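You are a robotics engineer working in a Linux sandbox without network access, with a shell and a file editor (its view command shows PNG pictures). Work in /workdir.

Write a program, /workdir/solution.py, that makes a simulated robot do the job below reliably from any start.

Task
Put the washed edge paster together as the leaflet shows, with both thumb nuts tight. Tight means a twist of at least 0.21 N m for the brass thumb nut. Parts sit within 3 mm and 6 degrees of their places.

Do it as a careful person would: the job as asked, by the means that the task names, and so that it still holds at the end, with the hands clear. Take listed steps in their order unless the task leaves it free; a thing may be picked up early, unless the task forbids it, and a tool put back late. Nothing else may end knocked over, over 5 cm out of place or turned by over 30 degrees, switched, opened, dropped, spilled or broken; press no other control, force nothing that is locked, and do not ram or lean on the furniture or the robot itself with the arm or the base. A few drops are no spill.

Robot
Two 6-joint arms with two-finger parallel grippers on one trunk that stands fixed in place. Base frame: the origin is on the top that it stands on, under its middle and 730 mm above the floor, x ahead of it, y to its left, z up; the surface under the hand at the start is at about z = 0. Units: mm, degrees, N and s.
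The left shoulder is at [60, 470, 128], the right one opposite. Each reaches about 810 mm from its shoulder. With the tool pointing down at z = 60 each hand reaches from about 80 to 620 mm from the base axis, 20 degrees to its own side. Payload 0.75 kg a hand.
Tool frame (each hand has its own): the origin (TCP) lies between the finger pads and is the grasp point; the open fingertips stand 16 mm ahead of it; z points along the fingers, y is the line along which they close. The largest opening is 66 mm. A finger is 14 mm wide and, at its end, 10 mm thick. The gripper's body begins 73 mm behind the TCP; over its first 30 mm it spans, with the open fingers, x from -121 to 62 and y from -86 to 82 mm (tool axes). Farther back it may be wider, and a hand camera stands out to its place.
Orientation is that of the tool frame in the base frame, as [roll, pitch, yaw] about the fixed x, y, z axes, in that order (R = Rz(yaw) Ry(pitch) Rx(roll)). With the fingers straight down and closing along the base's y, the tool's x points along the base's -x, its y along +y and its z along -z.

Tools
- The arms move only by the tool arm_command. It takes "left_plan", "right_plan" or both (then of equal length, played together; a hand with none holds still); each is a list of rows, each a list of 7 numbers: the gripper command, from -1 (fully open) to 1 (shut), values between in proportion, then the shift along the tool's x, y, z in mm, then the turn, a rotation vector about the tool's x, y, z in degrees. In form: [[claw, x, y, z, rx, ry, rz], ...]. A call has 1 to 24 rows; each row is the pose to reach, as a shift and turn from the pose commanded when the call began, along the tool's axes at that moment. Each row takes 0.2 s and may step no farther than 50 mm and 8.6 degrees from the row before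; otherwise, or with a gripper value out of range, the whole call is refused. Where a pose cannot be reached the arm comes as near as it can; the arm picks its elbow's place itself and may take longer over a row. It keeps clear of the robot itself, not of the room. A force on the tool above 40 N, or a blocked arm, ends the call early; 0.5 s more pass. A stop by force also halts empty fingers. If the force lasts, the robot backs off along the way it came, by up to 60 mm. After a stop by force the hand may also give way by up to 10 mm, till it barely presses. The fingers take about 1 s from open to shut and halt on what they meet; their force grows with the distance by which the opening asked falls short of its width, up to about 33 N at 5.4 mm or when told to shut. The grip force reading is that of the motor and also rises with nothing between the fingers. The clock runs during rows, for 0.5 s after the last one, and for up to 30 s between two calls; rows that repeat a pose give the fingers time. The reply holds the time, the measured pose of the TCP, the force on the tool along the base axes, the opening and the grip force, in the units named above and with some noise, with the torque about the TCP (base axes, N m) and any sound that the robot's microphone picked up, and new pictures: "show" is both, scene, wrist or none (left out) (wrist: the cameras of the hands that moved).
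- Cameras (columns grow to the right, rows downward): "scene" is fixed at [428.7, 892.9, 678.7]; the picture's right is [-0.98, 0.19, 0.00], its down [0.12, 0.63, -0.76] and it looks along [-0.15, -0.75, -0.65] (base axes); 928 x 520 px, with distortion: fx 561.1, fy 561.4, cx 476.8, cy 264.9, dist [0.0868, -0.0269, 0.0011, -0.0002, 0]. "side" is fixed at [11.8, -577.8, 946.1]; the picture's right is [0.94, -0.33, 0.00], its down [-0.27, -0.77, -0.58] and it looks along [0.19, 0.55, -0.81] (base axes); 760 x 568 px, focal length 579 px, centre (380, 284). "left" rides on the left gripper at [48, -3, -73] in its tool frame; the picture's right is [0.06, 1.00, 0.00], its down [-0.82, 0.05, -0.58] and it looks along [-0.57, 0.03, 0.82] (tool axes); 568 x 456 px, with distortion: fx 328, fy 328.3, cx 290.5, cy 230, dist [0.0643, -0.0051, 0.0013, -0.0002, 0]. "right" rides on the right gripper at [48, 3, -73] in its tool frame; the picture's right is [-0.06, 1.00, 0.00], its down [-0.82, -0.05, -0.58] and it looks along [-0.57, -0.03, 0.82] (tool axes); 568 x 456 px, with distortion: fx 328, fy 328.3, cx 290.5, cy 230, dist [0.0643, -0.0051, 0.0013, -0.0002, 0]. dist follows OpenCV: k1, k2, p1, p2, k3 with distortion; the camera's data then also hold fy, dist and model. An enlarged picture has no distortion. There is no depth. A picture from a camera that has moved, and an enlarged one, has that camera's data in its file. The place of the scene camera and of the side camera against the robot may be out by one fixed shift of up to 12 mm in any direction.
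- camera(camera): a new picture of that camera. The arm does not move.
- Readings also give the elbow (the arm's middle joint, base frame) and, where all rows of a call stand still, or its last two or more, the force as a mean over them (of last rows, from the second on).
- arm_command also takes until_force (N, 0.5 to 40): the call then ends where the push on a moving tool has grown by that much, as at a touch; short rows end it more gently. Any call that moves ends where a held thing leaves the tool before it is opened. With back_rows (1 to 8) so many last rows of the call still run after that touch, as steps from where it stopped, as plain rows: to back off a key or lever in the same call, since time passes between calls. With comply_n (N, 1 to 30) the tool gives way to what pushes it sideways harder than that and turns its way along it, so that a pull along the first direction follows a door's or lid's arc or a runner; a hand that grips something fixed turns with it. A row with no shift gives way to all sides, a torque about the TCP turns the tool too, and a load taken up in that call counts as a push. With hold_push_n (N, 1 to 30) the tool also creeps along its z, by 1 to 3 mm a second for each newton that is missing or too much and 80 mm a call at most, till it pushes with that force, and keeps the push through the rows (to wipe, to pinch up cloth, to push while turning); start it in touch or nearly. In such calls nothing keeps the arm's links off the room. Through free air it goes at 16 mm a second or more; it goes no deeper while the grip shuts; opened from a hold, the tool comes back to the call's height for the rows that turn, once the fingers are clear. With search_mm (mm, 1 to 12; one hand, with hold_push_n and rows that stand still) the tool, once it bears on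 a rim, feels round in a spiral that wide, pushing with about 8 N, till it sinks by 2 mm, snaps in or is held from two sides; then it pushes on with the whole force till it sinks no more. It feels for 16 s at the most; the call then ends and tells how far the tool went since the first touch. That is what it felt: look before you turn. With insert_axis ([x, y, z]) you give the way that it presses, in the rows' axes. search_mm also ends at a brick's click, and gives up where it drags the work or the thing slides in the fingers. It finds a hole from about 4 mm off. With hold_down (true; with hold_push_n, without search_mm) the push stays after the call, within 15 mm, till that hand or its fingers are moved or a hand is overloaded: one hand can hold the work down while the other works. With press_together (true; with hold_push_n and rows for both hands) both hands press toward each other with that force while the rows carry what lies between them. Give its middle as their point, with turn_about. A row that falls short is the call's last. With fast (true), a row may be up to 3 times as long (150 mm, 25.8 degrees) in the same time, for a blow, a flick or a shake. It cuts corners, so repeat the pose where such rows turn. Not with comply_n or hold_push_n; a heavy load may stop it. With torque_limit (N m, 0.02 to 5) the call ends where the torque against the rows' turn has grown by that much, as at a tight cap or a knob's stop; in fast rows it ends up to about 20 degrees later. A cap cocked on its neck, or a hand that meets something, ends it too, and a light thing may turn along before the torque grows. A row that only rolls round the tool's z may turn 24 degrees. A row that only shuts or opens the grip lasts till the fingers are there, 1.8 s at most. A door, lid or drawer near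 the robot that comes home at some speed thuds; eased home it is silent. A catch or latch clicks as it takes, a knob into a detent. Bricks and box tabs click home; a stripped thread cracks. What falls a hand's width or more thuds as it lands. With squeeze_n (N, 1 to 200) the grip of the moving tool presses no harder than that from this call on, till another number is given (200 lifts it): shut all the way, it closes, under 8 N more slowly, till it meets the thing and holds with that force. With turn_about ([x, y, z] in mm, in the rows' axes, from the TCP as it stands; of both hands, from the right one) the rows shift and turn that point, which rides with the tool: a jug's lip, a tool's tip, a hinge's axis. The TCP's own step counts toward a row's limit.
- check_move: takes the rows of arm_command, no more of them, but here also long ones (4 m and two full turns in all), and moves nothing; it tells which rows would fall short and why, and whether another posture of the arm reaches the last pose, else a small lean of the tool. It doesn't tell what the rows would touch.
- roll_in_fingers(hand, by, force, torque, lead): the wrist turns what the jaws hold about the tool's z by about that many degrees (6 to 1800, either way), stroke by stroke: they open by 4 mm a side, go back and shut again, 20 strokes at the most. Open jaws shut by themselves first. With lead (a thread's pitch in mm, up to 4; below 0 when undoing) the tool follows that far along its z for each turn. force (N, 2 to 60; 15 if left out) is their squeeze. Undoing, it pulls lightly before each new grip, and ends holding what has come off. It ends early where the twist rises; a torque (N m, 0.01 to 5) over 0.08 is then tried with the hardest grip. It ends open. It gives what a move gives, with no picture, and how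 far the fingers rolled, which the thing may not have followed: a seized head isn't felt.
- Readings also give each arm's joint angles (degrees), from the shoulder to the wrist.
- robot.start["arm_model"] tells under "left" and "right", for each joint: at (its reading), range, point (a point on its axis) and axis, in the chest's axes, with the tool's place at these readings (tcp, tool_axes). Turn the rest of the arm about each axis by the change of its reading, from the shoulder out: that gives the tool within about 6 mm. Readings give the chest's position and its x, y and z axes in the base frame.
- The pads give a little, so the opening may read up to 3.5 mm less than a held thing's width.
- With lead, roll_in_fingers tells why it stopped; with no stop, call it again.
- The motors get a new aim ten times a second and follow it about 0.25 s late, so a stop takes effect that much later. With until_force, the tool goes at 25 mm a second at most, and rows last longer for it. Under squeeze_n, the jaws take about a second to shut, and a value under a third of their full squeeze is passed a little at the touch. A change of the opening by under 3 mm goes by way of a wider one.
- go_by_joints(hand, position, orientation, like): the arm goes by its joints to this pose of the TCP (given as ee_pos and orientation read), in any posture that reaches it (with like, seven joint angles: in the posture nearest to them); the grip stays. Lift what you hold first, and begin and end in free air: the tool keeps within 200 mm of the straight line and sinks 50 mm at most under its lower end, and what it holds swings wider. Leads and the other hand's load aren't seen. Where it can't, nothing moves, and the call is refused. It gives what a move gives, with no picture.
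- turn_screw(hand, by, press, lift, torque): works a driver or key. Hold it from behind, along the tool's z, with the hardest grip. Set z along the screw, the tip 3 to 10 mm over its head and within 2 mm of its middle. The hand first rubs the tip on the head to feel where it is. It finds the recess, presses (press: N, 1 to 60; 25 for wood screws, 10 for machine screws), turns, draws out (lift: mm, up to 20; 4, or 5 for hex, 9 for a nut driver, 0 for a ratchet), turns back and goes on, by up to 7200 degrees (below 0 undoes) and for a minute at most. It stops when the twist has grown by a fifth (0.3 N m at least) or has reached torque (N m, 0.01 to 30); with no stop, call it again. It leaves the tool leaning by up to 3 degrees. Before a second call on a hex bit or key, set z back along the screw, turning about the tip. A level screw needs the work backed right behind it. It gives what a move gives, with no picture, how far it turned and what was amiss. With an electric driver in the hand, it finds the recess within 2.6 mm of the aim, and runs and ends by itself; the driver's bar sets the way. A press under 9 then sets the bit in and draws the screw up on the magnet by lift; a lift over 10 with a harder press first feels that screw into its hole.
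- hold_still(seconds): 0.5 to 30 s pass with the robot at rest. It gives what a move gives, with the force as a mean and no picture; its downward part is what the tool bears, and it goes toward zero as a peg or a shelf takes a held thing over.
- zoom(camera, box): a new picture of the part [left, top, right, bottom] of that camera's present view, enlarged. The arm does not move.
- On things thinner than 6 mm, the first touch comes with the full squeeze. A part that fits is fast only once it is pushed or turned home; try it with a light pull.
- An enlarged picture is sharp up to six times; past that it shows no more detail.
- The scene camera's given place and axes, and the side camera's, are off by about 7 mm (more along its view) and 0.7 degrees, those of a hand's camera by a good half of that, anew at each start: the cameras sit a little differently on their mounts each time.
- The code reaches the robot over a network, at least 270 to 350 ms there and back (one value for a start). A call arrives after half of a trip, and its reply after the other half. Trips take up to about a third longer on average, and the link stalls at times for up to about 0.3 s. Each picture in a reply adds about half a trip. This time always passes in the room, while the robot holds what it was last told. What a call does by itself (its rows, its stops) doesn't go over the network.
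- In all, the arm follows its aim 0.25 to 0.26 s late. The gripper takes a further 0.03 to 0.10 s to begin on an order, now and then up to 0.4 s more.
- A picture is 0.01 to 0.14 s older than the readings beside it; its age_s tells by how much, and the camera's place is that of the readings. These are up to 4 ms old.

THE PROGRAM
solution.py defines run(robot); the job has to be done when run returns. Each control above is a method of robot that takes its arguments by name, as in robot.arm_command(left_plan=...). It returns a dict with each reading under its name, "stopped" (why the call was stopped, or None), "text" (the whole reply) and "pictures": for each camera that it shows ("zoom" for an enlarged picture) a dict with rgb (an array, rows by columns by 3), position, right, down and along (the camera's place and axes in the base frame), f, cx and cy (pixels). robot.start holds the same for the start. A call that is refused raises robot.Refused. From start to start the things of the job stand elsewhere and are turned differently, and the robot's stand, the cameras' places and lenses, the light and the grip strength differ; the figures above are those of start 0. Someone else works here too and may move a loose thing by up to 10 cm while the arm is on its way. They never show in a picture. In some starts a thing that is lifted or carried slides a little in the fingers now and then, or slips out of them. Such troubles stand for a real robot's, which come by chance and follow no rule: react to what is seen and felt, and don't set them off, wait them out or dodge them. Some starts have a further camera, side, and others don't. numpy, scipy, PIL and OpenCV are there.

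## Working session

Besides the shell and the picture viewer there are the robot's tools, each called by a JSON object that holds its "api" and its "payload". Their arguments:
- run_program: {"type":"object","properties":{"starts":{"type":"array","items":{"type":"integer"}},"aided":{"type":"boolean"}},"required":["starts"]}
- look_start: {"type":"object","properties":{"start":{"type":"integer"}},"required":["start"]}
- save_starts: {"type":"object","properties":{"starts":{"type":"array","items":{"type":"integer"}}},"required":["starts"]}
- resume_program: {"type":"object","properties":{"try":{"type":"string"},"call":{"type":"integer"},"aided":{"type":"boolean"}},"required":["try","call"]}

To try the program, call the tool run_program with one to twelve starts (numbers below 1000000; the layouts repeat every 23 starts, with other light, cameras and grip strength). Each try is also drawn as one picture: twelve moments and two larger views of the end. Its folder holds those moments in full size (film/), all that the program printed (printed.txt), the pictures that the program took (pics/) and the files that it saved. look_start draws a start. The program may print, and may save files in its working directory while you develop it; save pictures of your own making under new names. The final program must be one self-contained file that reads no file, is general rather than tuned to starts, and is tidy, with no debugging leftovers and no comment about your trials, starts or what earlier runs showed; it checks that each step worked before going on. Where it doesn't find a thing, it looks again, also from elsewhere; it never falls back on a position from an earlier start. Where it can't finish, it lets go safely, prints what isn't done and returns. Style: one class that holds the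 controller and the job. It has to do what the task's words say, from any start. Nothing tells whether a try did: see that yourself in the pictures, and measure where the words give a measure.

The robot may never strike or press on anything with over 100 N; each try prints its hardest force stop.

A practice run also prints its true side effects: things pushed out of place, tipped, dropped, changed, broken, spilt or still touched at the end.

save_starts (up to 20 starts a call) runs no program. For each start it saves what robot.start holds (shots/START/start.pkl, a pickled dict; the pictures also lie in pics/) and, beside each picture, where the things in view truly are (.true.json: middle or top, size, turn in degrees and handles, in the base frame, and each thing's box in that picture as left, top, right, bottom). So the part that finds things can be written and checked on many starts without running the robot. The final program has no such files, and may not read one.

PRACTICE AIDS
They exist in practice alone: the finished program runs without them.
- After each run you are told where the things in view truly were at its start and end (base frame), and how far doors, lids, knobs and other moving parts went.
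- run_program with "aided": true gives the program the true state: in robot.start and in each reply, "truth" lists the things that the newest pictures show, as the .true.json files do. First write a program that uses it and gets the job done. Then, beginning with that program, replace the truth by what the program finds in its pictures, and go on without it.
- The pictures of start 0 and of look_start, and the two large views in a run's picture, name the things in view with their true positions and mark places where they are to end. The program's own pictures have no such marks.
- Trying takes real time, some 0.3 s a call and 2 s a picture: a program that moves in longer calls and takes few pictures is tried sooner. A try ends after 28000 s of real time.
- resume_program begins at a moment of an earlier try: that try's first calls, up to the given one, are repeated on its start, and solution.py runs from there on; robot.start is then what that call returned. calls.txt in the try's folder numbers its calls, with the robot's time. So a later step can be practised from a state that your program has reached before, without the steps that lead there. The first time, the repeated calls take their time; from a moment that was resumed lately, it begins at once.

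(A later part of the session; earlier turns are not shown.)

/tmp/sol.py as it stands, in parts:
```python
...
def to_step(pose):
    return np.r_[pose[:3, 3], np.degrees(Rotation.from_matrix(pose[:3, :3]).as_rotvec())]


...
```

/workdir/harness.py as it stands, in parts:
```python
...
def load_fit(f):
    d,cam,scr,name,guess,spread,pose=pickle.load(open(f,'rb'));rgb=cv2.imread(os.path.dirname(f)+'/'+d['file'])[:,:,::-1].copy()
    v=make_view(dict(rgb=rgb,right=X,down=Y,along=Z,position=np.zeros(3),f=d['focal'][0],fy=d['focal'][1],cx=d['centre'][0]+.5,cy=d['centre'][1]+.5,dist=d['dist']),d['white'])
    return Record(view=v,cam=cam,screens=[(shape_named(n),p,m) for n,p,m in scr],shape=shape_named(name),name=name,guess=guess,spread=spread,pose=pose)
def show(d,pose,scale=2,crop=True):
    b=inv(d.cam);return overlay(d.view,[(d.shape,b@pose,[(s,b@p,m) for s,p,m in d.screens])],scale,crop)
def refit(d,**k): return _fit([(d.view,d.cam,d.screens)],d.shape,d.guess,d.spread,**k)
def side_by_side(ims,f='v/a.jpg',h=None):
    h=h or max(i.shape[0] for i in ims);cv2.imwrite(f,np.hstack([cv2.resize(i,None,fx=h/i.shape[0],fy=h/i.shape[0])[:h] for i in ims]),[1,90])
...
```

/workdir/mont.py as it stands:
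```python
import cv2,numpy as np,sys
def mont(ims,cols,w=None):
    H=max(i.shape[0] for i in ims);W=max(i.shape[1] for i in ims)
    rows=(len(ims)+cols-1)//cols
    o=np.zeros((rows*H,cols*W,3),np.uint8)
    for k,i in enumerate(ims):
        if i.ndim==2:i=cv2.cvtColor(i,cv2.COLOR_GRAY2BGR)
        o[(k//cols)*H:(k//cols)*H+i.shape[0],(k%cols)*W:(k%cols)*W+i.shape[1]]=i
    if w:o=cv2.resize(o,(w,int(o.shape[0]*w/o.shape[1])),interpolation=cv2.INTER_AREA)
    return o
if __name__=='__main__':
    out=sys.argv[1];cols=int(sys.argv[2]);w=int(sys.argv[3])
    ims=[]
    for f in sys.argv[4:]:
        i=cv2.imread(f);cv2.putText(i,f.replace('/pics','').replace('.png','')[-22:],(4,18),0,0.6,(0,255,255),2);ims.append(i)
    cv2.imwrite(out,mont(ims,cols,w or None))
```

{"api": "run_program", "payload": {"starts": [139,140,141,142,143,144,145,146,147,148], "aided": true}}

```text
start 139: the program ran to its end; ended at 1181 s after 636 calls; force stops 0; side effects: none; picture: runs/055_start139/film.png
truly, at the start (base frame, mm): edge paster frame middle [258.0, 18.0, 59.0], turned -174.0 degrees; white paste trough middle [294.0, 238.0, 13.0], turned 25.0 degrees; brass bearing middle [377.0, 366.0, 12.0], turned 37.0 degrees; blue bearing middle [167.0, 364.0, 17.0], turned -93.0 degrees; keeper plate middle [425.0, -7.0, 6.0], turned 124.0 degrees; brass bearing middle [477.0, 65.0, 12.0], turned -82.0 degrees; blue bearing middle [404.0, 167.0, 17.0], turned 2.0 degrees; keeper plate middle [200.0, -279.0, 6.0], turned -2.0 degrees; steel paste roller middle [394.0, -250.0, 34.0], turned -84.0 degrees; grey rubber roller middle [188.0, -175.0, 15.0], turned 178.0 degrees; red paste wiper middle [196.0, 202.0, 38.0], turned -109.0 degrees; yellow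 feed table middle [426.0, 255.0, 39.0], turned 19.0 degrees; brass thumb nut middle [305.0, -253.0, 9.0], turned -25.0 degrees; brass thumb nut middle [218.0, -108.0, 9.0], turned -156.0 degrees; roller cradle middle [428.0, -236.0, 18.0], turned -84.0 degrees; leaflet middle [624.0, 6.0, 133.0], turned -90.0 degrees
truly, at the end (base frame, mm): edge paster frame middle [258.0, 17.0, 59.0], turned -174.0 degrees; white paste trough middle [258.0, 9.0, 27.0], turned -174.0 degrees; brass bearing middle [181.0, 0.0, 46.0], turned 6.0 degrees; blue bearing middle [181.0, 1.0, 75.0], turned -174.0 degrees; keeper plate middle [336.0, 17.0, 99.0], turned -173.0 degrees; brass bearing middle [336.0, 17.0, 46.0], turned -174.0 degrees; blue bearing middle [336.0, 17.0, 75.0], turned -174.0 degrees; keeper plate middle [181.0, 1.0, 99.0], turned 6.0 degrees; steel paste roller middle [248.0, 7.0, 52.0], turned -174.0 degrees; grey rubber roller middle [259.0, 9.0, 86.0], turned 6.0 degrees; red paste wiper middle [262.0, -27.0, 52.0], turned -174.0 degrees; yellow feed table middle [253.0, 59.0, 53.0], turned -174.0 degrees; brass thumb nut middle [184.0, -22.0, 113.0], turned -132.0 degrees; brass thumb nut middle [339.0, -6.0, 113.0], turned 162.0 degrees; letter a block middle [323.0, 586.0, 14.0], turned -90.0 degrees; letter e block middle [255.0, 586.0, 14.0], turned -96.0 degrees
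The edge paster is put together, and both thumb nuts are tight. 
real 1480 cpu 128 calls 636

start 140: the program ran to its end; ended at 1218 s after 647 calls; force stops 0; side effects: none; picture: runs/055_start140/film.png
truly, at the start (base frame, mm): edge paster frame middle [359.0, 34.0, 59.0], turned 97.0 degrees; white paste trough middle [389.0, 228.0, 13.0], turned 122.0 degrees; brass bearing middle [229.0, 332.0, 12.0], turned -159.0 degrees; blue bearing middle [408.0, 361.0, 17.0], turned -89.0 degrees; keeper plate middle [284.0, -132.0, 6.0], turned -120.0 degrees; brass bearing middle [216.0, 210.0, 12.0], turned 4.0 degrees; blue bearing middle [113.0, 30.0, 17.0], turned -51.0 degrees; keeper plate middle [100.0, -246.0, 6.0], turned -83.0 degrees; steel paste roller middle [266.0, -376.0, 21.0], turned -91.0 degrees; grey rubber roller middle [501.0, -339.0, 15.0], turned 85.0 degrees; red paste wiper middle [195.0, 9.0, 38.0], turned -50.0 degrees; yellow feed table middle [513.0, 431.0, 39.0], turned 4.0 degrees; brass thumb nut middle [274.0, -221.0, 9.0], turned -38.0 degrees; brass thumb nut middle [375.0, -390.0, 9.0], turned 141.0 degrees; roller cradle middle [395.0, -270.0, 18.0], turned -90.0 degrees; leaflet middle [614.0, -8.0, 133.0], turned -88.0 degrees
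truly, at the end (base frame, mm): edge paster frame middle [359.0, 34.0, 59.0], turned 97.0 degrees; white paste trough middle [351.0, 33.0, 27.0], turned 98.0 degrees; brass bearing middle [362.0, -44.0, 46.0], turned 97.0 degrees; blue bearing middle [341.0, 111.0, 75.0], turned 97.0 degrees; keeper plate middle [341.0, 111.0, 99.0], turned -83.0 degrees; brass bearing middle [341.0, 110.0, 46.0], turned -82.0 degrees; blue bearing middle [362.0, -43.0, 75.0], turned 97.0 degrees; keeper plate middle [362.0, -45.0, 99.0], turned 98.0 degrees; steel paste roller middle [350.0, 43.0, 52.0], turned 98.0 degrees; grey rubber roller middle [352.0, 34.0, 86.0], turned -82.0 degrees; red paste wiper middle [316.0, 28.0, 52.0], turned 98.0 degrees; yellow feed table middle [402.0, 39.0, 53.0], turned 97.0 degrees; brass thumb nut middle [339.0, -47.0, 113.0], turned 101.0 degrees; brass thumb nut middle [318.0, 108.0, 113.0], turned 65.0 degrees; letter a block middle [323.0, 586.0, 14.0], turned -90.0 degrees; letter e block middle [255.0, 586.0, 14.0], turned -96.0 degrees
The edge paster is put together, and both thumb nuts are tight. 
real 1573 cpu 133 calls 647

start 141: the program ran to its end; ended at 1668 s after 1008 calls; force stops 0; side effects: none; picture: runs/055_start141/film.png
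truly, at the start (base frame, mm): edge paster frame middle [352.0, -127.0, 59.0], turned -91.0 degrees; white paste trough middle [153.0, -108.0, 13.0], turned -71.0 degrees; brass bearing middle [242.0, 84.0, 12.0], turned -27.0 degrees; blue bearing middle [78.0, 45.0, 17.0], turned -41.0 degrees; keeper plate middle [160.0, -260.0, 6.0], turned 82.0 degrees; brass bearing middle [288.0, 200.0, 12.0], turned -165.0 degrees; blue bearing middle [229.0, 9.0, 17.0], turned -44.0 degrees; keeper plate middle [194.0, -436.0, 6.0], turned -2.0 degrees; steel paste roller middle [296.0, -487.0, 21.0], turned 100.0 degrees; grey rubber roller middle [483.0, -434.0, 15.0], turned -93.0 degrees; red paste wiper middle [445.0, 308.0, 38.0], turned 25.0 degrees; yellow feed table middle [232.0, 335.0, 39.0], turned -111.0 degrees; brass thumb nut middle [204.0, -341.0, 9.0], turned -1.0 degrees; brass thumb nut middle [208.0, -539.0, 9.0], turned -155.0 degrees; letter a block middle [323.0, 486.0, 14.0], turned -90.0 degrees; letter h block middle [323.0, 548.0, 14.0], turned -82.0 degrees
truly, at the end (base frame, mm): edge paster frame middle [352.0, -127.0, 59.0], turned -91.0 degrees; white paste trough middle [360.0, -126.0, 27.0], turned -91.0 degrees; brass bearing middle [358.0, -205.0, 46.0], turned -90.0 degrees; blue bearing middle [358.0, -205.0, 75.0], turned -91.0 degrees; keeper plate middle [359.0, -205.0, 99.0], turned 88.0 degrees; brass bearing middle [361.0, -48.0, 46.0], turned 89.0 degrees; blue bearing middle [361.0, -48.0, 75.0], turned 89.0 degrees; keeper plate middle [361.0, -49.0, 99.0], turned 89.0 degrees; steel paste roller middle [359.0, -137.0, 52.0], turned -91.0 degrees; grey rubber roller middle [359.0, -127.0, 86.0], turned -91.0 degrees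; red paste wiper middle [396.0, -128.0, 52.0], turned -91.0 degrees; yellow feed table middle [309.0, -126.0, 53.0], turned -91.0 degrees; brass thumb nut middle [381.0, -205.0, 113.0], turned 30.0 degrees; brass thumb nut middle [384.0, -49.0, 113.0], turned 29.0 degrees; letter a block middle [323.0, 486.0, 14.0], turned -90.0 degrees; letter h block middle [323.0, 548.0, 14.0], turned -82.0 degrees
Trouble: the brass bearing has left the fingers.
Trouble: the left hand was held up: stopped in row 1 (left hand): the held thing left the tool; the commanded pose is now the measured one.
Trouble: the keeper plate is not in its place.
Trouble: the left hand was held up: stopped in row 9 (left hand): the held thing left the tool; the commanded pose is now the measured one.
Trouble: the feed table is not where it was.
The edge paster is put together, and both thumb nuts are tight. 
real 1988 cpu 223 calls 1008

start 142: the program ran to its end; ended at 1289 s after 758 calls; force stops 0; side effects: none; picture: runs/055_start142/film.png
truly, at the start (base frame, mm): edge paster frame middle [229.0, -85.0, 59.0], turned -10.0 degrees; white paste trough middle [236.0, 164.0, 13.0], turned -57.0 degrees; brass bearing middle [221.0, 255.0, 12.0], turned 154.0 degrees; blue bearing middle [400.0, 169.0, 17.0], turned 99.0 degrees; keeper plate middle [76.0, -293.0, 6.0], turned 12.0 degrees; brass bearing middle [135.0, 358.0, 12.0], turned 158.0 degrees; blue bearing middle [18.0, 142.0, 17.0], turned -99.0 degrees; keeper plate middle [179.0, -369.0, 6.0], turned -115.0 degrees; steel paste roller middle [329.0, -359.0, 34.0], turned -87.0 degrees; grey rubber roller middle [390.0, -138.0, 15.0], turned -94.0 degrees; red paste wiper middle [373.0, 61.0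, 38.0], turned 157.0 degrees; yellow feed table middle [346.0, 314.0, 39.0], turned 22.0 degrees; brass thumb nut middle [240.0, -508.0, 9.0], turned 97.0 degrees; brass thumb nut middle [152.0, -283.0, 9.0], turned -72.0 degrees; letter a block middle [273.0, 536.0, 14.0], turned -90.0 degrees; red lock key middle [345.0, 630.0, 12.0], turned -90.0 degrees
truly, at the end (base frame, mm): edge paster frame middle [229.0, -86.0, 59.0], turned -10.0 degrees; white paste trough middle [231.0, -79.0, 27.0], turned 170.0 degrees; brass bearing middle [154.0, -65.0, 46.0], turned 170.0 degrees; blue bearing middle [154.0, -65.0, 75.0], turned 170.0 degrees; keeper plate middle [153.0, -65.0, 99.0], turned -10.0 degrees; brass bearing middle [308.0, -92.0, 46.0], turned -10.0 degrees; blue bearing middle [307.0, -92.0, 75.0], turned -10.0 degrees; keeper plate middle [306.0, -92.0, 99.0], turned 170.0 degrees; steel paste roller middle [241.0, -80.0, 52.0], turned -10.0 degrees; grey rubber roller middle [231.0, -78.0, 86.0], turned 170.0 degrees; red paste wiper middle [237.0, -43.0, 52.0], turned -10.0 degrees; yellow feed table middle [222.0, -127.0, 53.0], turned -10.0 degrees; brass thumb nut middle [311.0, -69.0, 113.0], turned -75.0 degrees; brass thumb nut middle [157.0, -42.0, 113.0], turned 58.0 degrees; letter a block middle [273.0, 536.0, 14.0], turned -90.0 degrees; roller cradle middle [363.0, -347.0, 18.0], turned -87.0 degrees
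The edge paster is put together, and both thumb nuts are tight. 
real 1591 cpu 137 calls 758

start 143: the program ran to its end; ended at 2268 s after 1092 calls; force stops 0; side effects: none; picture: runs/055_start143/film.png
truly, at the start (base frame, mm): edge paster frame middle [311.0, -67.0, 59.0], turned -90.0 degrees; white paste trough middle [152.0, 167.0, 13.0], turned 21.0 degrees; brass bearing middle [297.0, 89.0, 12.0], turned -34.0 degrees; blue bearing middle [101.0, 340.0, 17.0], turned 12.0 degrees; keeper plate middle [218.0, -281.0, 6.0], turned -168.0 degrees; brass bearing middle [329.0, 153.0, 12.0], turned 119.0 degrees; blue bearing middle [448.0, -33.0, 17.0], turned 169.0 degrees; keeper plate middle [492.0, -416.0, 6.0], turned -128.0 degrees; steel paste roller middle [335.0, -398.0, 34.0], turned -99.0 degrees; grey rubber roller middle [526.0, -498.0, 15.0], turned -149.0 degrees; red paste wiper middle [111.0, -142.0, 38.0], turned 170.0 degrees; yellow feed table middle [519.0, 247.0, 39.0], turned 99.0 degrees; brass thumb nut middle [328.0, -248.0, 9.0], turned -122.0 degrees; brass thumb nut middle [206.0, -427.0, 9.0], turned -139.0 degrees; leaflet middle [596.0, -82.0, 133.0], turned -88.0 degrees; roller cradle middle [371.0, -394.0, 18.0], turned -99.0 degrees
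truly, at the end (base frame, mm): edge paster frame middle [311.0, -66.0, 59.0], turned -90.0 degrees; white paste trough middle [319.0, -65.0, 27.0], turned -90.0 degrees; brass bearing middle [320.0, -143.0, 46.0], turned 90.0 degrees; blue bearing middle [318.0, 13.0, 75.0], turned -90.0 degrees; keeper plate middle [319.0, -143.0, 99.0], turned -90.0 degrees; brass bearing middle [319.0, 12.0, 46.0], turned 90.0 degrees; blue bearing middle [320.0, -144.0, 75.0], turned -90.0 degrees; keeper plate middle [318.0, 12.0, 99.0], turned -92.0 degrees; steel paste roller middle [319.0, -75.0, 52.0], turned -90.0 degrees; grey rubber roller middle [319.0, -65.0, 86.0], turned 90.0 degrees; red paste wiper middle [356.0, -66.0, 52.0], turned -90.0 degrees; yellow feed table middle [268.0, -66.0, 53.0], turned -90.0 degrees; brass thumb nut middle [342.0, -144.0, 113.0], turned -139.0 degrees; brass thumb nut middle [342.0, 12.0, 113.0], turned -119.0 degrees; letter a block middle [323.0, 486.0, 14.0], turned -90.0 degrees; letter h block middle [316.0, 536.0, 14.0], turned -84.0 degrees
Trouble: the right hand was held up: stopped in row 8 (right hand): the held thing left the tool; the commanded pose is now the measured one.
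Trouble: the thumb nut is not in its place.
Trouble: the thumb nut is not where it was.
Trouble: something is in the way of the left hand.
Trouble: the thumb nut was not found.
Trouble: something is in the way of the left hand.
Trouble: something is in the way of the left hand.
Trouble: the thumb nut was not found. 
real 2521 cpu 501 calls 1092

start 144: the program ran to its end; ended at 2067 s after 1220 calls; force stops 0; side effects: none; picture: runs/055_start144/film.png
truly, at the start (base frame, mm): edge paster frame middle [312.0, -50.0, 59.0], turned -90.0 degrees; white paste trough middle [160.0, 123.0, 13.0], turned -143.0 degrees; brass bearing middle [440.0, 164.0, 12.0], turned -172.0 degrees; blue bearing middle [177.0, 226.0, 17.0], turned 125.0 degrees; keeper plate middle [159.0, -268.0, 6.0], turned 131.0 degrees; brass bearing middle [248.0, 274.0, 12.0], turned -69.0 degrees; blue bearing middle [162.0, 370.0, 17.0], turned 110.0 degrees; keeper plate middle [194.0, -424.0, 6.0], turned -100.0 degrees; steel paste roller middle [405.0, -339.0, 34.0], turned -94.0 degrees; grey rubber roller middle [453.0, -103.0, 15.0], turned -71.0 degrees; red paste wiper middle [397.0, 257.0, 38.0], turned -147.0 degrees; yellow feed table middle [293.0, 426.0, 39.0], turned -101.0 degrees; brass thumb nut middle [237.0, -205.0, 9.0], turned -24.0 degrees; brass thumb nut middle [134.0, -144.0, 9.0], turned 133.0 degrees; leaflet middle [624.0, -50.0, 133.0], turned -90.0 degrees; roller cradle middle [440.0, -332.0, 18.0], turned -94.0 degrees
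truly, at the end (base frame, mm): edge paster frame middle [312.0, -50.0, 59.0], turned -90.0 degrees; white paste trough middle [320.0, -50.0, 27.0], turned 90.0 degrees; brass bearing middle [320.0, 28.0, 46.0], turned 90.0 degrees; blue bearing middle [321.0, 27.0, 75.0], turned 90.0 degrees; keeper plate middle [320.0, -128.0, 99.0], turned 90.0 degrees; brass bearing middle [320.0, -129.0, 46.0], turned -90.0 degrees; blue bearing middle [320.0, -129.0, 75.0], turned 90.0 degrees; keeper plate middle [321.0, 28.0, 99.0], turned 90.0 degrees; steel paste roller middle [321.0, -60.0, 52.0], turned -90.0 degrees; grey rubber roller middle [321.0, -52.0, 86.0], turned -90.0 degrees; red paste wiper middle [397.0, 257.0, 38.0], turned -147.0 degrees; yellow feed table middle [336.0, 337.0, 39.0], turned -163.0 degrees; brass thumb nut middle [343.0, -128.0, 113.0], turned 151.0 degrees; brass thumb nut middle [343.0, 28.0, 113.0], turned -148.0 degrees; letter a block middle [323.0, 536.0, 14.0], turned -90.0 degrees; letter e block middle [255.0, 536.0, 14.0], turned -96.0 degrees
Trouble: the frame is not where it was.
Trouble: the frame is not where it was.
Trouble: the frame is not where it was.
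Trouble: the frame is not where it was.
Trouble: the frame is not where it was.
Not done: feed table, wiper 
real 2430 cpu 175 calls 1220

start 145: the program ran to its end; ended at 1169 s after 638 calls; force stops 0; side effects: none; picture: runs/055_start145/film.png
truly, at the start (base frame, mm): edge paster frame middle [273.0, 30.0, 59.0], turned -84.0 degrees; white paste trough middle [323.0, 211.0, 13.0], turned -137.0 degrees; brass bearing middle [106.0, 115.0, 12.0], turned -137.0 degrees; blue bearing middle [460.0, 171.0, 17.0], turned -15.0 degrees; keeper plate middle [98.0, -149.0, 6.0], turned 147.0 degrees; brass bearing middle [432.0, 106.0, 12.0], turned -116.0 degrees; blue bearing middle [236.0, 441.0, 17.0], turned 174.0 degrees; keeper plate middle [453.0, -172.0, 6.0], turned 122.0 degrees; steel paste roller middle [515.0, -338.0, 26.0], turned -29.0 degrees; grey rubber roller middle [188.0, -289.0, 15.0], turned 51.0 degrees; red paste wiper middle [289.0, 321.0, 38.0], turned 142.0 degrees; yellow feed table middle [469.0, 333.0, 39.0], turned -123.0 degrees; brass thumb nut middle [377.0, -154.0, 9.0], turned -80.0 degrees; brass thumb nut middle [139.0, -272.0, 9.0], turned -27.0 degrees; roller cradle middle [420.0, -310.0, 18.0], turned -90.0 degrees; leaflet middle [625.0, 33.0, 133.0], turned -90.0 degrees
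truly, at the end (base frame, mm): edge paster frame middle [273.0, 30.0, 59.0], turned -84.0 degrees; white paste trough middle [282.0, 31.0, 27.0], turned -84.0 degrees; brass bearing middle [290.0, -46.0, 46.0], turned 96.0 degrees; blue bearing middle [273.0, 109.0, 75.0], turned 96.0 degrees; keeper plate middle [274.0, 108.0, 99.0], turned -84.0 degrees; brass bearing middle [273.0, 109.0, 46.0], turned 96.0 degrees; blue bearing middle [290.0, -47.0, 75.0], turned 96.0 degrees; keeper plate middle [290.0, -46.0, 99.0], turned -84.0 degrees; steel paste roller middle [282.0, 22.0, 52.0], turned -84.0 degrees; grey rubber roller middle [282.0, 30.0, 86.0], turned -84.0 degrees; red paste wiper middle [318.0, 34.0, 52.0], turned -84.0 degrees; yellow feed table middle [231.0, 25.0, 53.0], turned -84.0 degrees; brass thumb nut middle [313.0, -44.0, 113.0], turned -64.0 degrees; brass thumb nut middle [296.0, 111.0, 113.0], turned 79.0 degrees; letter a block middle [323.0, 586.0, 14.0], turned -90.0 degrees; letter e block middle [255.0, 586.0, 14.0], turned -96.0 degrees
The edge paster is put together, and both thumb nuts are tight. 
real 1485 cpu 126 calls 638

start 146: the program ran to its end; ended at 1417 s after 732 calls; force stops 0; side effects: none; picture: runs/055_start146/film.png
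truly, at the start (base frame, mm): edge paster frame middle [312.0, -100.0, 59.0], turned -90.0 degrees; white paste trough middle [302.0, 123.0, 13.0], turned -31.0 degrees; brass bearing middle [275.0, 255.0, 12.0], turned -107.0 degrees; blue bearing middle [532.0, 204.0, 17.0], turned 25.0 degrees; keeper plate middle [452.0, -45.0, 6.0], turned -49.0 degrees; brass bearing middle [395.0, 67.0, 12.0], turned -46.0 degrees; blue bearing middle [148.0, 55.0, 17.0], turned -172.0 degrees; keeper plate middle [466.0, -186.0, 6.0], turned -110.0 degrees; steel paste roller middle [131.0, -199.0, 21.0], turned 71.0 degrees; grey rubber roller middle [412.0, -244.0, 15.0], turned -180.0 degrees; red paste wiper middle [129.0, 339.0, 16.0], turned 180.0 degrees; yellow feed table middle [420.0, 293.0, 39.0], turned 113.0 degrees; brass thumb nut middle [256.0, -414.0, 9.0], turned -157.0 degrees; brass thumb nut middle [387.0, -592.0, 9.0], turned -22.0 degrees; roller cradle middle [395.0, -370.0, 18.0], turned -90.0 degrees; leaflet middle [624.0, -100.0, 133.0], turned -90.0 degrees
truly, at the end (base frame, mm): edge paster frame middle [312.0, -100.0, 59.0], turned -90.0 degrees; white paste trough middle [320.0, -100.0, 27.0], turned 90.0 degrees; brass bearing middle [320.0, -22.0, 46.0], turned 90.0 degrees; blue bearing middle [320.0, -22.0, 75.0], turned 90.0 degrees; keeper plate middle [319.0, -22.0, 99.0], turned -90.0 degrees; blue bearing middle [320.0, -179.0, 75.0], turned 90.0 degrees; keeper plate middle [320.0, -178.0, 99.0], turned 90.0 degrees; steel paste roller middle [320.0, -109.0, 52.0], turned -90.0 degrees; grey rubber roller middle [320.0, -101.0, 86.0], turned -90.0 degrees; red paste wiper middle [357.0, -101.0, 52.0], turned -90.0 degrees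; yellow feed table middle [270.0, -99.0, 53.0], turned -90.0 degrees; brass thumb nut middle [343.0, -22.0, 113.0], turned 46.0 degrees; brass thumb nut middle [343.0, -178.0, 113.0], turned -179.0 degrees; letter a block middle [323.0, 486.0, 14.0], turned -90.0 degrees; letter h block middle [323.0, 548.0, 14.0], turned -82.0 degrees; letter e block middle [255.0, 486.0, 14.0], turned -96.0 degrees
The edge paster is put together, and both thumb nuts are tight. 
real 1700 cpu 179 calls 732

start 147: the program ran to its end; ended at 1298 s after 695 calls; force stops 0; side effects: none; picture: runs/055_start147/film.png
truly, at the start (base frame, mm): edge paster frame middle [322.0, -98.0, 59.0], turned -86.0 degrees; white paste trough middle [157.0, 186.0, 13.0], turned -17.0 degrees; brass bearing middle [75.0, 297.0, 12.0], turned -130.0 degrees; blue bearing middle [274.0, 63.0, 17.0], turned -168.0 degrees; keeper plate middle [173.0, -195.0, 6.0], turned 78.0 degrees; brass bearing middle [470.0, 12.0, 12.0], turned -132.0 degrees; blue bearing middle [456.0, 298.0, 17.0], turned -90.0 degrees; keeper plate middle [176.0, -280.0, 6.0], turned -1.0 degrees; steel paste roller middle [358.0, -410.0, 34.0], turned -71.0 degrees; grey rubber roller middle [471.0, -160.0, 15.0], turned -108.0 degrees; red paste wiper middle [165.0, 95.0, 38.0], turned -162.0 degrees; yellow feed table middle [379.0, 99.0, 39.0], turned -13.0 degrees; brass thumb nut middle [256.0, -555.0, 9.0], turned 66.0 degrees; brass thumb nut middle [222.0, -387.0, 9.0], turned -49.0 degrees; roller cradle middle [388.0, -389.0, 18.0], turned -71.0 degrees; leaflet middle [624.0, -100.0, 133.0], turned -90.0 degrees
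truly, at the end (base frame, mm): edge paster frame middle [322.0, -98.0, 59.0], turned -86.0 degrees; white paste trough middle [329.0, -97.0, 27.0], turned 94.0 degrees; brass bearing middle [324.0, -19.0, 46.0], turned 94.0 degrees; blue bearing middle [336.0, -176.0, 75.0], turned 94.0 degrees; keeper plate middle [336.0, -176.0, 99.0], turned -86.0 degrees; brass bearing middle [336.0, -176.0, 46.0], turned 94.0 degrees; blue bearing middle [324.0, -19.0, 75.0], turned 94.0 degrees; keeper plate middle [323.0, -21.0, 99.0], turned -86.0 degrees; steel paste roller middle [331.0, -108.0, 52.0], turned -86.0 degrees; grey rubber roller middle [330.0, -98.0, 86.0], turned -86.0 degrees; red paste wiper middle [366.0, -95.0, 52.0], turned -86.0 degrees; yellow feed table middle [280.0, -102.0, 53.0], turned -86.0 degrees; brass thumb nut middle [359.0, -174.0, 113.0], turned -8.0 degrees; brass thumb nut middle [347.0, -18.0, 113.0], turned 91.0 degrees; letter a block middle [323.0, 486.0, 14.0], turned -90.0 degrees; letter h block middle [323.0, 548.0, 14.0], turned -82.0 degrees
Trouble: the trough is not where it was.
Trouble: the left hand was held up: stopped in row 9 (left hand): the held thing left the tool; the commanded pose is now the measured one.
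Trouble: the right hand was held up: stopped in row 10 (right hand): the held thing left the tool; the commanded pose is now the measured one.
The edge paster is put together, and both thumb nuts are tight. 
real 1572 cpu 148 calls 695

start 148: the program ran to its end; ended at 1394 s after 750 calls; force stops 0; side effects: none; picture: runs/055_start148/film.png
truly, at the start (base frame, mm): edge paster frame middle [267.0, -78.0, 59.0], turned -85.0 degrees; white paste trough middle [271.0, 288.0, 13.0], turned 31.0 degrees; brass bearing middle [537.0, 248.0, 12.0], turned -97.0 degrees; blue bearing middle [135.0, -59.0, 17.0], turned -14.0 degrees; keeper plate middle [87.0, -6.0, 6.0], turned -8.0 degrees; brass bearing middle [62.0, 286.0, 12.0], turned 102.0 degrees; blue bearing middle [125.0, 177.0, 17.0], turned -142.0 degrees; keeper plate middle [179.0, -286.0, 6.0], turned -78.0 degrees; steel paste roller middle [343.0, -318.0, 34.0], turned -97.0 degrees; grey rubber roller middle [447.0, -189.0, 20.0], turned 90.0 degrees; red paste wiper middle [236.0, 105.0, 38.0], turned 100.0 degrees; yellow feed table middle [393.0, 146.0, 39.0], turned -104.0 degrees; brass thumb nut middle [94.0, -222.0, 9.0], turned 174.0 degrees; brass thumb nut middle [259.0, -255.0, 9.0], turned -147.0 degrees; roller cradle middle [379.0, -312.0, 18.0], turned -97.0 degrees; leaflet middle [574.0, -50.0, 133.0], turned -90.0 degrees
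truly, at the end (base frame, mm): edge paster frame middle [267.0, -78.0, 59.0], turned -85.0 degrees; white paste trough middle [274.0, -77.0, 27.0], turned 94.0 degrees; brass bearing middle [281.0, -156.0, 46.0], turned -85.0 degrees; blue bearing middle [281.0, -156.0, 75.0], turned -85.0 degrees; keeper plate middle [268.0, 0.0, 99.0], turned -85.0 degrees; brass bearing middle [268.0, 0.0, 46.0], turned 95.0 degrees; blue bearing middle [268.0, 0.0, 75.0], turned 95.0 degrees; keeper plate middle [282.0, -154.0, 99.0], turned -85.0 degrees; steel paste roller middle [275.0, -88.0, 52.0], turned -85.0 degrees; grey rubber roller middle [274.0, -78.0, 86.0], turned 95.0 degrees; red paste wiper middle [311.0, -74.0, 52.0], turned -85.0 degrees; yellow feed table middle [224.0, -82.0, 53.0], turned -85.0 degrees; brass thumb nut middle [291.0, 2.0, 113.0], turned -83.0 degrees; brass thumb nut middle [304.0, -153.0, 113.0], turned 18.0 degrees; letter a block middle [273.0, 536.0, 14.0], turned -90.0 degrees; letter h block middle [273.0, 598.0, 14.0], turned -82.0 degrees
The edge paster is put together, and both thumb nuts are tight. 
real 1677 cpu 185 calls 750
```

```bash
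cd /workdir; sed 's/\[\([0-9]*\)\]/<\1>/g' runs/055_start144/log.txt | grep -B8 -A1 "frame is not where" | grep "frame\|vantage\|held" | cut -c1-150; tail -3 runs/055_start143/log.txt
```

```text
<233><234>  held feed table: 0.70 of 400 [-0.4  0.   0.4  0.1  2.7 -0.1] 6.9
<235><236>  frame: 0.29 of 128 [-0.   0.2 -0.1 -0.   0.  -0.1]
Trouble: the frame is not where it was.
  frame again: [np.float32(0.86), np.float32(0.02), np.float32(0.04)] [ 0.3 -1.  -0.1 -0.  -0.  -0.1]
<255><256>  held feed table: 0.70 of 400 [-0.5  0.   0.2 -0.2  2.3 -0.1] 7.2
<257><258>  frame: 0.28 of 105 [-0.1  0.1  0.   0.  -0.  -0. ]
Trouble: the frame is not where it was.
  frame again: [np.float32(0.86), np.float32(0.02), np.float32(0.71), np.float32(0.04)] [ 0.1 -0.9 -0.2 -0.  -0.  -0.1]
<277><278>  held feed table: 0.69 of 400 [-0.4 -0.   0.3 -0.   2.7 -0.1] 7.5
<279><280>  frame: 0.25 of 191 [ 0.1 -1.   0.1  0.  -0.  -0.1]
Trouble: the frame is not where it was.
  frame again: [np.float32(0.86), np.float32(0.01), np.float32(0.04), np.float32(0.04)] [ 0.1 -1.  -0.3 -0.1 -0.1 -0. ]
<303><304>  held feed table: 0.67 of 400 [-0.5  0.   0.3  0.   3.  -0. ] 7.6
<305><306>  frame: 0.38 of 165 [-0.2  0.2 -0.  -0.   0.  -0. ]
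Trouble: the frame is not where it was.
  frame again: [np.float32(0.84), np.float32(0.15), np.float32(0.71), np.float32(0.25)] [ 0.1 -1.2  0.1 -0.  -0.   0. ]
<325><326>  held feed table: 0.68 of 400 [-0.7 -0.1  0.5 -0.1  3.6 -0. ] 7.0
<327><328>  frame: 0.26 of 180 [-0.  -0.8  0.   0.  -0.  -0.1]
Trouble: the frame is not where it was.
  frame again: [np.float32(0.85), np.float32(0.02), np.float32(0.05)] [-0.  -0.9 -0.1 -0.   0.  -0.1]
[311][312]  seated wiper: 0.82 of 391 [-0.9  0.8  0.9  0.4  0.4 -0.1]
== call 1090 t=2261.6 wiper
The edge paster is put together, and both thumb nuts are tight.
```

```bash
cd /workdir; sed 's/\[\([0-9]*\)\]/<\1>/g; s/\(<[0-9]*>\)\(<[0-9]*>\)*/\1/' runs/055_start143/log.txt | awk '/thumb nut$/{f=1} f' | grep -v "lining\|dip\|wrist\|at the nut\|    z " | cut -c1-150 | head -130
```

```text
== call 407 t=788.6 thumb nut
thumb nut: right hand, cost 0.1, to the frame
<179>  thumb nut: 0.85 of 318 [-0.1  0.2  0.1 -0.1 -0.   0.2]
  at the part [-0.3 -0.3 -1.2 -0.   0.1 -0.1]
  closed to 26.9 on 27.5
<181>  held thumb nut: 0.88 of 245 [-0.3 -0.  -0.5  0.1 -0.7  0. ] 26.9
  vantage [20, 21, 17, 31, 28, 35, 4, 31, 47]
<183>  held thumb nut: 0.88 of 247 [ 0.1  0.  -0.2  0.   0.2  0. ] 26.9
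<185>  frame: 0.81 of 244 [-0.1  0.5  0.1 -0.  -0.   0.1]
  room 11.4
<187>  held thumb nut: 0.81 of 246 [-0.   0.   0.1 -0.  -0.6  0. ] 26.9
<189>  frame: 0.88 of 232 [ 0.1  0.1  0.4  0.   0.  -0. ]
  room 11.4
== call 434 t=829.6 thumb nut
<191>  frame: 0.91 of 215 [ 0.   0.   0.3  0.  -0.  -0. ]
<193>  seated thumb nut: 0.78 of 318 [-0.1 -0.5 -1.  -0.   0.1 -0.2]
== call 437 t=832.0 thumb nut
<195>  frame: 0.77 of 332 [ 0.1  0.3  0.2 -0.   0.  -0. ]
   SAID 484 stopped in row 11 (right hand): the torque grew by the amount asked; the commanded pose is now the measured one
    twists [0.13 0.27 0.29 0.35 0.41]
<197>  frame: 0.89 of 276 [-0.5 -0.3  0.5  0.  -0.  -0. ]
<199>  seated thumb nut: 0.73 of 318 [-0.1 -0.3 -1.1 -0.  -0.1  0. ]
== call 496 t=956.8 thumb nut
thumb nut: right hand, cost 0.9, to the frame
<201>  thumb nut: 0.95 of 216 [-0.3 -0.9 -0.3  0.1 -0.   0.1]
  at the part [ 0.1 -0.1 -0.4  0.   0.1 -0. ]
  closed to 26.8 on 27.5
<203>  held thumb nut: 0.60 of 283 [-0.  -0.1 -0.9  0.1 -0.7  0. ] 26.8
  vantage <49>
<205>  held thumb nut: 0.60 of 244 [-6.   0.   4.4 -0.2 10.4  0. ] 26.8
<207>  frame: 0.92 of 259 [ 0.1 -0.2  0.3 -0.   0.   0. ]
  room 11.3
<209>  held thumb nut: 0.62 of 252 [-1.  -0.1 -0.2  0.1  3.4  0. ] 26.8
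<211>  frame: 0.81 of 298 [ 0.1  0.4  0.4 -0.   0.   0.1]
  room 11.2
   SAID 529 heard: thud
== call 530 t=1006.3 thumb nut
<213>  frame: 0.85 of 365 [ 0.2 -0.1  0.2 -0.   0.   0. ]
<215>  seated thumb nut: 0.00 of 325 [0. 0. 0. 0. 0. 0.]
<217>  frame: 0.85 of 400 [-0.6 -0.5  0.   0.  -0.  -0. ]
<219>  seated thumb nut: 0.00 of 332 [0. 0. 0. 0. 0. 0.]
<221>  frame: 0.89 of 400 [-0.1  0.  -0.2 -0.1 -0.  -0. ]
<223>  seated thumb nut: 0.00 of 332 [0. 0. 0. 0. 0. 0.]
<225>  frame: 0.85 of 400 [ 0.1 -0.2  0.1 -0.   0.  -0. ]
<227>  seated thumb nut: 0.00 of 325 [0. 0. 0. 0. 0. 0.]
<229>  frame: 0.87 of 400 [-0.1  0.2 -0.1 -0.1 -0.   0.1]
<231>  seated thumb nut: 0.00 of 332 [0. 0. 0. 0. 0. 0.]
Trouble: the thumb nut is not in its place.
== call 541 t=1025.6 thumb nut
  thumb nut:
  thumb nut: 0.51@[520. 307.  18.] 0.43@[519. 295.  13.] 0.38@[524. 299.   7.]
  thumb nut: 0.15@[ 343. -328.    3.] 0.11@[ 342. -328.    2.] 0.11@[ 342. -328.    2.]
  thumb nut: 0.25@[527. 205.  17.] 0.23@[546. 303.   6.] 0.09@[524. 192.  14.]
  thumb nut: 0.09@[ 388. -327.   55.] 0.01@[ 395. -331.   39.] -0.01@[ 398. -330.   41.]
  thumb nut: 0.25@[527. 205.  17.] 0.24@[571. 211.   6.] 0.23@[546. 303.   6.]
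  thumb nut: 0.49@[356. 556.  17.] 0.46@[355. 555.  -0.] 0.43@[359. 567.  13.]
thumb nut: left hand, cost 19.1, to the table
<233>  thumb nut: 0.22 of 296 [-0.8 -1.7 -0.5 -0.2  0.  -0.2]
Trouble: the thumb nut is not where it was.
== call 621 t=1251.8 thumb nut
  thumb nut: 0.44@[359. 567.  13.] 0.36@[357. 558.  17.] 0.33@[355. 555.  -0.]
thumb nut: left hand, cost 4.1, to the table
<235>  thumb nut: 0.68 of 218 [ 0.2 -1.   0.5  0.  -0.   0. ]
Trouble: something is in the way of the left hand.
== call 633 t=1283.1 thumb nut
  thumb nut: 0.23@[365. 551.  17.] 0.17@[360. 552.   0.] 0.17@[362. 565.  14.]
  thumb nut: 0.36@[531. 204.  14.] 0.28@[523. 206.  14.] 0.27@[529. 198.  -0.]
  thumb nut: 0.23@[365. 551.  17.] 0.17@[360. 552.   0.] 0.17@[362. 565.  14.]
  thumb nut: 0.36@[531. 204.  14.] 0.28@[523. 206.  14.] 0.27@[529. 198.  -0.]
  thumb nut: 0.23@[365. 551.  17.] 0.17@[360. 552.   0.] 0.17@[362. 565.  14.]
  thumb nut: 0.30@[531. 197.  -0.] 0.29@[520. 205.  14.] 0.23@[365. 551.  17.]
  thumb nut: 0.23@[365. 551.  17.] 0.17@[360. 552.   0.] 0.17@[362. 565.  14.]
  thumb nut: 0.36@[561. 215.  14.] 0.23@[365. 551.  17.] 0.22@[514. 296.  -0.]
  thumb nut: 0.21@[362. 565.  14.] 0.18@[365. 552.   7.] 0.18@[361. 560.   7.]
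  thumb nut: 0.26@[551. 216.  14.] 0.21@[362. 565.  14.] 0.21@[518. 294.  14.]
Trouble: the thumb nut was not found.
== call 711 t=1453.5 thumb nut
  thumb nut: 0.48@[362. 566.  13.] 0.46@[363. 565.  13.] 0.40@[362. 557.  17.]
thumb nut: left hand, cost 4.2, to the table
<237>  thumb nut: 0.88 of 365 [ 0.8 -1.2 -1.4  0.7 -4.4 -0. ]
Trouble: something is in the way of the left hand.
== call 725 t=1519.9 thumb nut
  thumb nut: 0.66@[365. 565.  13.] 0.66@[366. 565.  13.] 0.44@[361. 554.  -0.]
thumb nut: left hand, cost 6.6, to the table
<239>  thumb nut: 0.72 of 400 [ 0.1 -0.4  1.8  0.4 -1.9  0. ]
Trouble: something is in the way of the left hand.
== call 739 t=1556.6 thumb nut
  thumb nut: 0.32@[365. 564.  14.] 0.18@[360. 550.   0.] 0.15@[361. 551.  17.]
  thumb nut: 0.38@[515. 293.   0.] 0.32@[365. 564.  14.] 0.25@[568. 255.  14.]
  thumb nut: 0.36@[365. 565.  14.] 0.16@[360. 558.  17.] 0.15@[360. 560.   6.]
  thumb nut: 0.36@[365. 565.  14.] 0.19@[533. 201.  14.] 0.16@[360. 558.  17.]
  thumb nut: 0.36@[365. 565.  14.] 0.16@[360. 558.  17.] 0.15@[360. 560.   6.]
  thumb nut: 0.36@[365. 565.  14.] 0.17@[533. 201.  14.] 0.16@[360. 558.  17.]
  thumb nut: 0.36@[365. 565.  14.] 0.16@[360. 558.  17.] 0.15@[360. 560.   6.]
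  thumb nut: 0.37@[558. 215.  14.] 0.36@[365. 565.  14.] 0.16@[360. 558.  17.]
  thumb nut: 0.36@[365. 565.  14.] 0.16@[360. 558.  17.] 0.15@[360. 560.   6.]
  thumb nut: 0.36@[365. 565.  14.] 0.16@[360. 558.  17.] 0.15@[360. 560.   6.]
Trouble: the thumb nut was not found.
== call 820 t=1751.4 thumb nut
  thumb nut: 0.66@[366. 565.  13.] 0.64@[365. 565.  13.] 0.44@[364. 557.  17.]
thumb nut: left hand, cost 6.7, to the table
<241>  thumb nut: 0.69 of 221 [-1.3 -1.8  0.9 -0.4  2.9  0. ]
  at the part [ 0.2 -0.3 -0.9 -0.1 -0.   0.2]
  closed to 26.6 on 27.5
<243>  held thumb nut: 0.62 of 221 [-0.1 -0.  -0.2 -0.2  0.6  0.6] 26.6
<245>  held thumb nut: 0.62 of 221 [-0.   0.   0.2 -0.1  0.4  0.2] 26.8
== call 849 t=1842.3 thumb nut
thumb nut: left hand, cost 1.9, to the frame
<247>  thumb nut: 0.81 of 332 [-0.5  0.4 -3.  -1.1  2.   2. ]
  at the part [-0.1 -0.  -0.1 -0.1 -0.1  0.1]
  closed to 26.2 on 27.5
<249>  held thumb nut: 0.95 of 236 [ 0.8  0.1  0.8 -0.5 -2.7  0.2] 26.2
  vantage [30, 47]
   SAID 863 stopped in row 9 (left hand): the held thing left the tool; the commanded pose is now the measured one
Trouble: the left hand was held up: stopped in row 9 (left hand): the held thing left the tool; the commanded pose is now the measured one.
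== call 864 t=1867.4 thumb nut
  thumb nut: 0.90@[375. 212.  -1.] 0.81@[378. 210.  18.] 0.67@[381. 208.   5.]
thumb nut: left hand, cost 0.4, to the frame
<251>  thumb nut: 0.87 of 325 [ 0.5  1.  -0.6  0.4 -0.  -0.6]
  at the part [-0.8 -0.3 -0.7 -0.2  0.   0.1]
  closed to 26.9 on 27.5
<253>  held thumb nut: 0.82 of 255 [ 0.3  0.1  0.1 -0.2 -0.5 -0. ] 26.9
  vantage <40>
<255>  held thumb nut: 0.86 of 230 [ 0.4 -0.1  0.8 -0.1  0.3  0. ] 26.4
<257>  frame: 0.78 of 344 [ 0.3 -0.   0.4 -0.  -0.  -0.1]
  room 11.1
<259>  held thumb nut: 0.84 of 229 [ 0.1  0.1  0.3  0.1 -1.2 -0. ] 26.4
<261>  frame: 0.81 of 310 [ 0.4 -0.1  0.3 -0.  -0.  -0.1]
  room 11.1
== call 909 t=1939.7 thumb nut
```

```bash
cd /workdir; export OMP_NUM_THREADS=1; cat > t55.py <<'E'
exec(open('/workdir/harness.py').read())
run=sys.argv[1];ims=[]
for n in sys.argv[2:]:
    d=load_fit(f'runs/{run}/f/fit{int(n):03d}.pkl');im=show(d,d.pose,4);ims.append(im);f=refit(d);print(n,round(f.support,2),round(f.outer_support,2),round(f.rim_support,2),f.count,to_step(inv(d.guess)@d.pose).round(1))
side_by_side(ims,h=450)
E
python3 t55.py 055_start143 203 204 205 206 209 210; cp v/a.jpg v/b.jpg; python3 t55.py 055_start144 235 327; sed 's/\[\([0-9]*\)\]/<\1>/g' runs/055_start143/log.txt | grep -A16 "<203>" | cut -c1-130
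```

```text
203 0.58 0.57 0.53 282 [-0.2 -0.5  0.9 -0.7  0.1  0. ]
204 0.68 0.81 0.37 185 [ -0.   -4.4  -2.1 -10.7  -0.1  -0.1]
205 0.42 0.42 0.46 282 [ 0.2 -0.2  0.2 -0.7 -0.  -0. ]
206 0.52 0.61 0.31 265 [ 0.1 -1.3 -4.9 10.4 -0.1 -0. ]
209 0.64 0.84 0.35 253 [-0.1  0.5 -0.1  3.4  0.1 -0. ]
210 0.66 0.85 0.37 257 [-0.1  0.9  0.3  4.3  0.2 -0. ]
235 0.28 0.57 0.6 128 [-0.   0.2 -0.1 -0.   0.  -0.1]
327 0.26 0.51 0.6 179 [-0.  -0.8  0.   0.  -0.  -0.1]
<203><204>  held thumb nut: 0.60 of 283 [-0.  -0.1 -0.9  0.1 -0.7  0. ] 26.8
  vantage <49>
<205><206>  held thumb nut: 0.60 of 244 [-6.   0.   4.4 -0.2 10.4  0. ] 26.8
<207><208>  frame: 0.92 of 259 [ 0.1 -0.2  0.3 -0.   0.   0. ]
  room 11.3
    z 132.4 miss [ 3.2  1.1  0.3  2.9 -2.1  0.1]
<209><210>  held thumb nut: 0.62 of 252 [-1.  -0.1 -0.2  0.1  3.4  0. ] 26.8
<211><212>  frame: 0.81 of 298 [ 0.1  0.4  0.4 -0.   0.   0.1]
  room 11.2
    z 124.4 miss [ 0.4  2.1 -2.5  4.7 -3.  -0.1]
    lining up [0.4 2.1 2.5] [ 4.7 -3.  -0.1]
    lining up [0.5 2.3 1.9] [ 4.9 -2.7  0.3]
    lining up [2.1 2.1 0.9] [ 4.5 -2.8  0.1]
    lining up [2.  1.5 0.3] [ 4.5 -2.8 -0.2]
    lining up [0.5 1.9 3.1] [ 4.9 -2.6  0.2]
    dip 4.5 0.0 z 119.4 [ 2.2  1.4 -5.6  4.1 -2.4 -0.1]
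    z 111.9 miss [ 3.   1.9  3.1  4.  -2.5 -0.1]
```

View /workdir/v/b.jpg

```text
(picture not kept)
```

View /workdir/v/a.jpg

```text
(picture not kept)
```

```bash
cd /workdir; export OMP_NUM_THREADS=1; sed 's/\[\([0-9]*\)\]/<\1>/g' runs/055_start144/log.txt | grep -B14 -m1 "frame is not where" | cut -c1-150; cat > t56.py <<'E'
exec(open('/workdir/harness.py').read())
run=sys.argv[1];ims=[]
for n in sys.argv[2:]:
    d=load_fit(f'runs/{run}/f/fit{int(n):03d}.pkl');im=show(d,d.pose,1.6,False);ims.append(im);f=refit(d);print(n,round(f.support,2),round(f.outer_support,2),round(f.rim_support,2),f.count,to_step(inv(d.guess)@d.pose).round(1))
side_by_side(ims,h=700)
E
python3 t56.py 055_start144 226 233
```

```text
    lining up [ 2.2 -0.5 12.3] [-0.8 -0.7  0.1]
    dip 4.5 0.0 z 26.4 [ 3.3 -2.8 12.1 -0.7 -1.1  0.5]
    dip 4 3.5 z 26.4 [ 3.4 -3.2 11.8 -0.4 -1.5  0.8]
    z 31.4 miss [ 2.4 -3.3  8.  -0.8 -0.8 -0.1]
    lining up [ 1.9 -2.1 13. ] [-0.8 -0.8 -0.1]
    lining up [ 1.  -0.2 13. ] [-0.8 -0.7 -0.6]
    lining up [ 0.5  0.3 13. ] [-0.9 -0.6 -0.6]
    lining up [ 0.7 -0.8 12.5] [-1.1 -0.6  0. ]
    lining up [ 1.4 -0.9 12.5] [-1.  -0.5  0.4]
    dip 4.5 0.0 z 26.4 [ 2.2 -2.9 12.2 -0.7 -0.9  0.1]
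    dip 4 3.5 z 26.4 [ 2.4 -3.2 11.5 -0.4 -1.3  0.1]
    z 39.4 miss [-0.5 -1.2 -0.1 -0.2 -0.  -0.1]
<233><234>  held feed table: 0.70 of 400 [-0.4  0.   0.4  0.1  2.7 -0.1] 6.9
<235><236>  frame: 0.29 of 128 [-0.   0.2 -0.1 -0.   0.  -0.1]
Trouble: the frame is not where it was.
226 0.86 0.89 0.6 334 [-0.3  0.2  0.1  0.2  0.2  0. ]
233 0.75 0.77 0.6 400 [-0.1  3.   0.   2.7  0.1  0.1]
```

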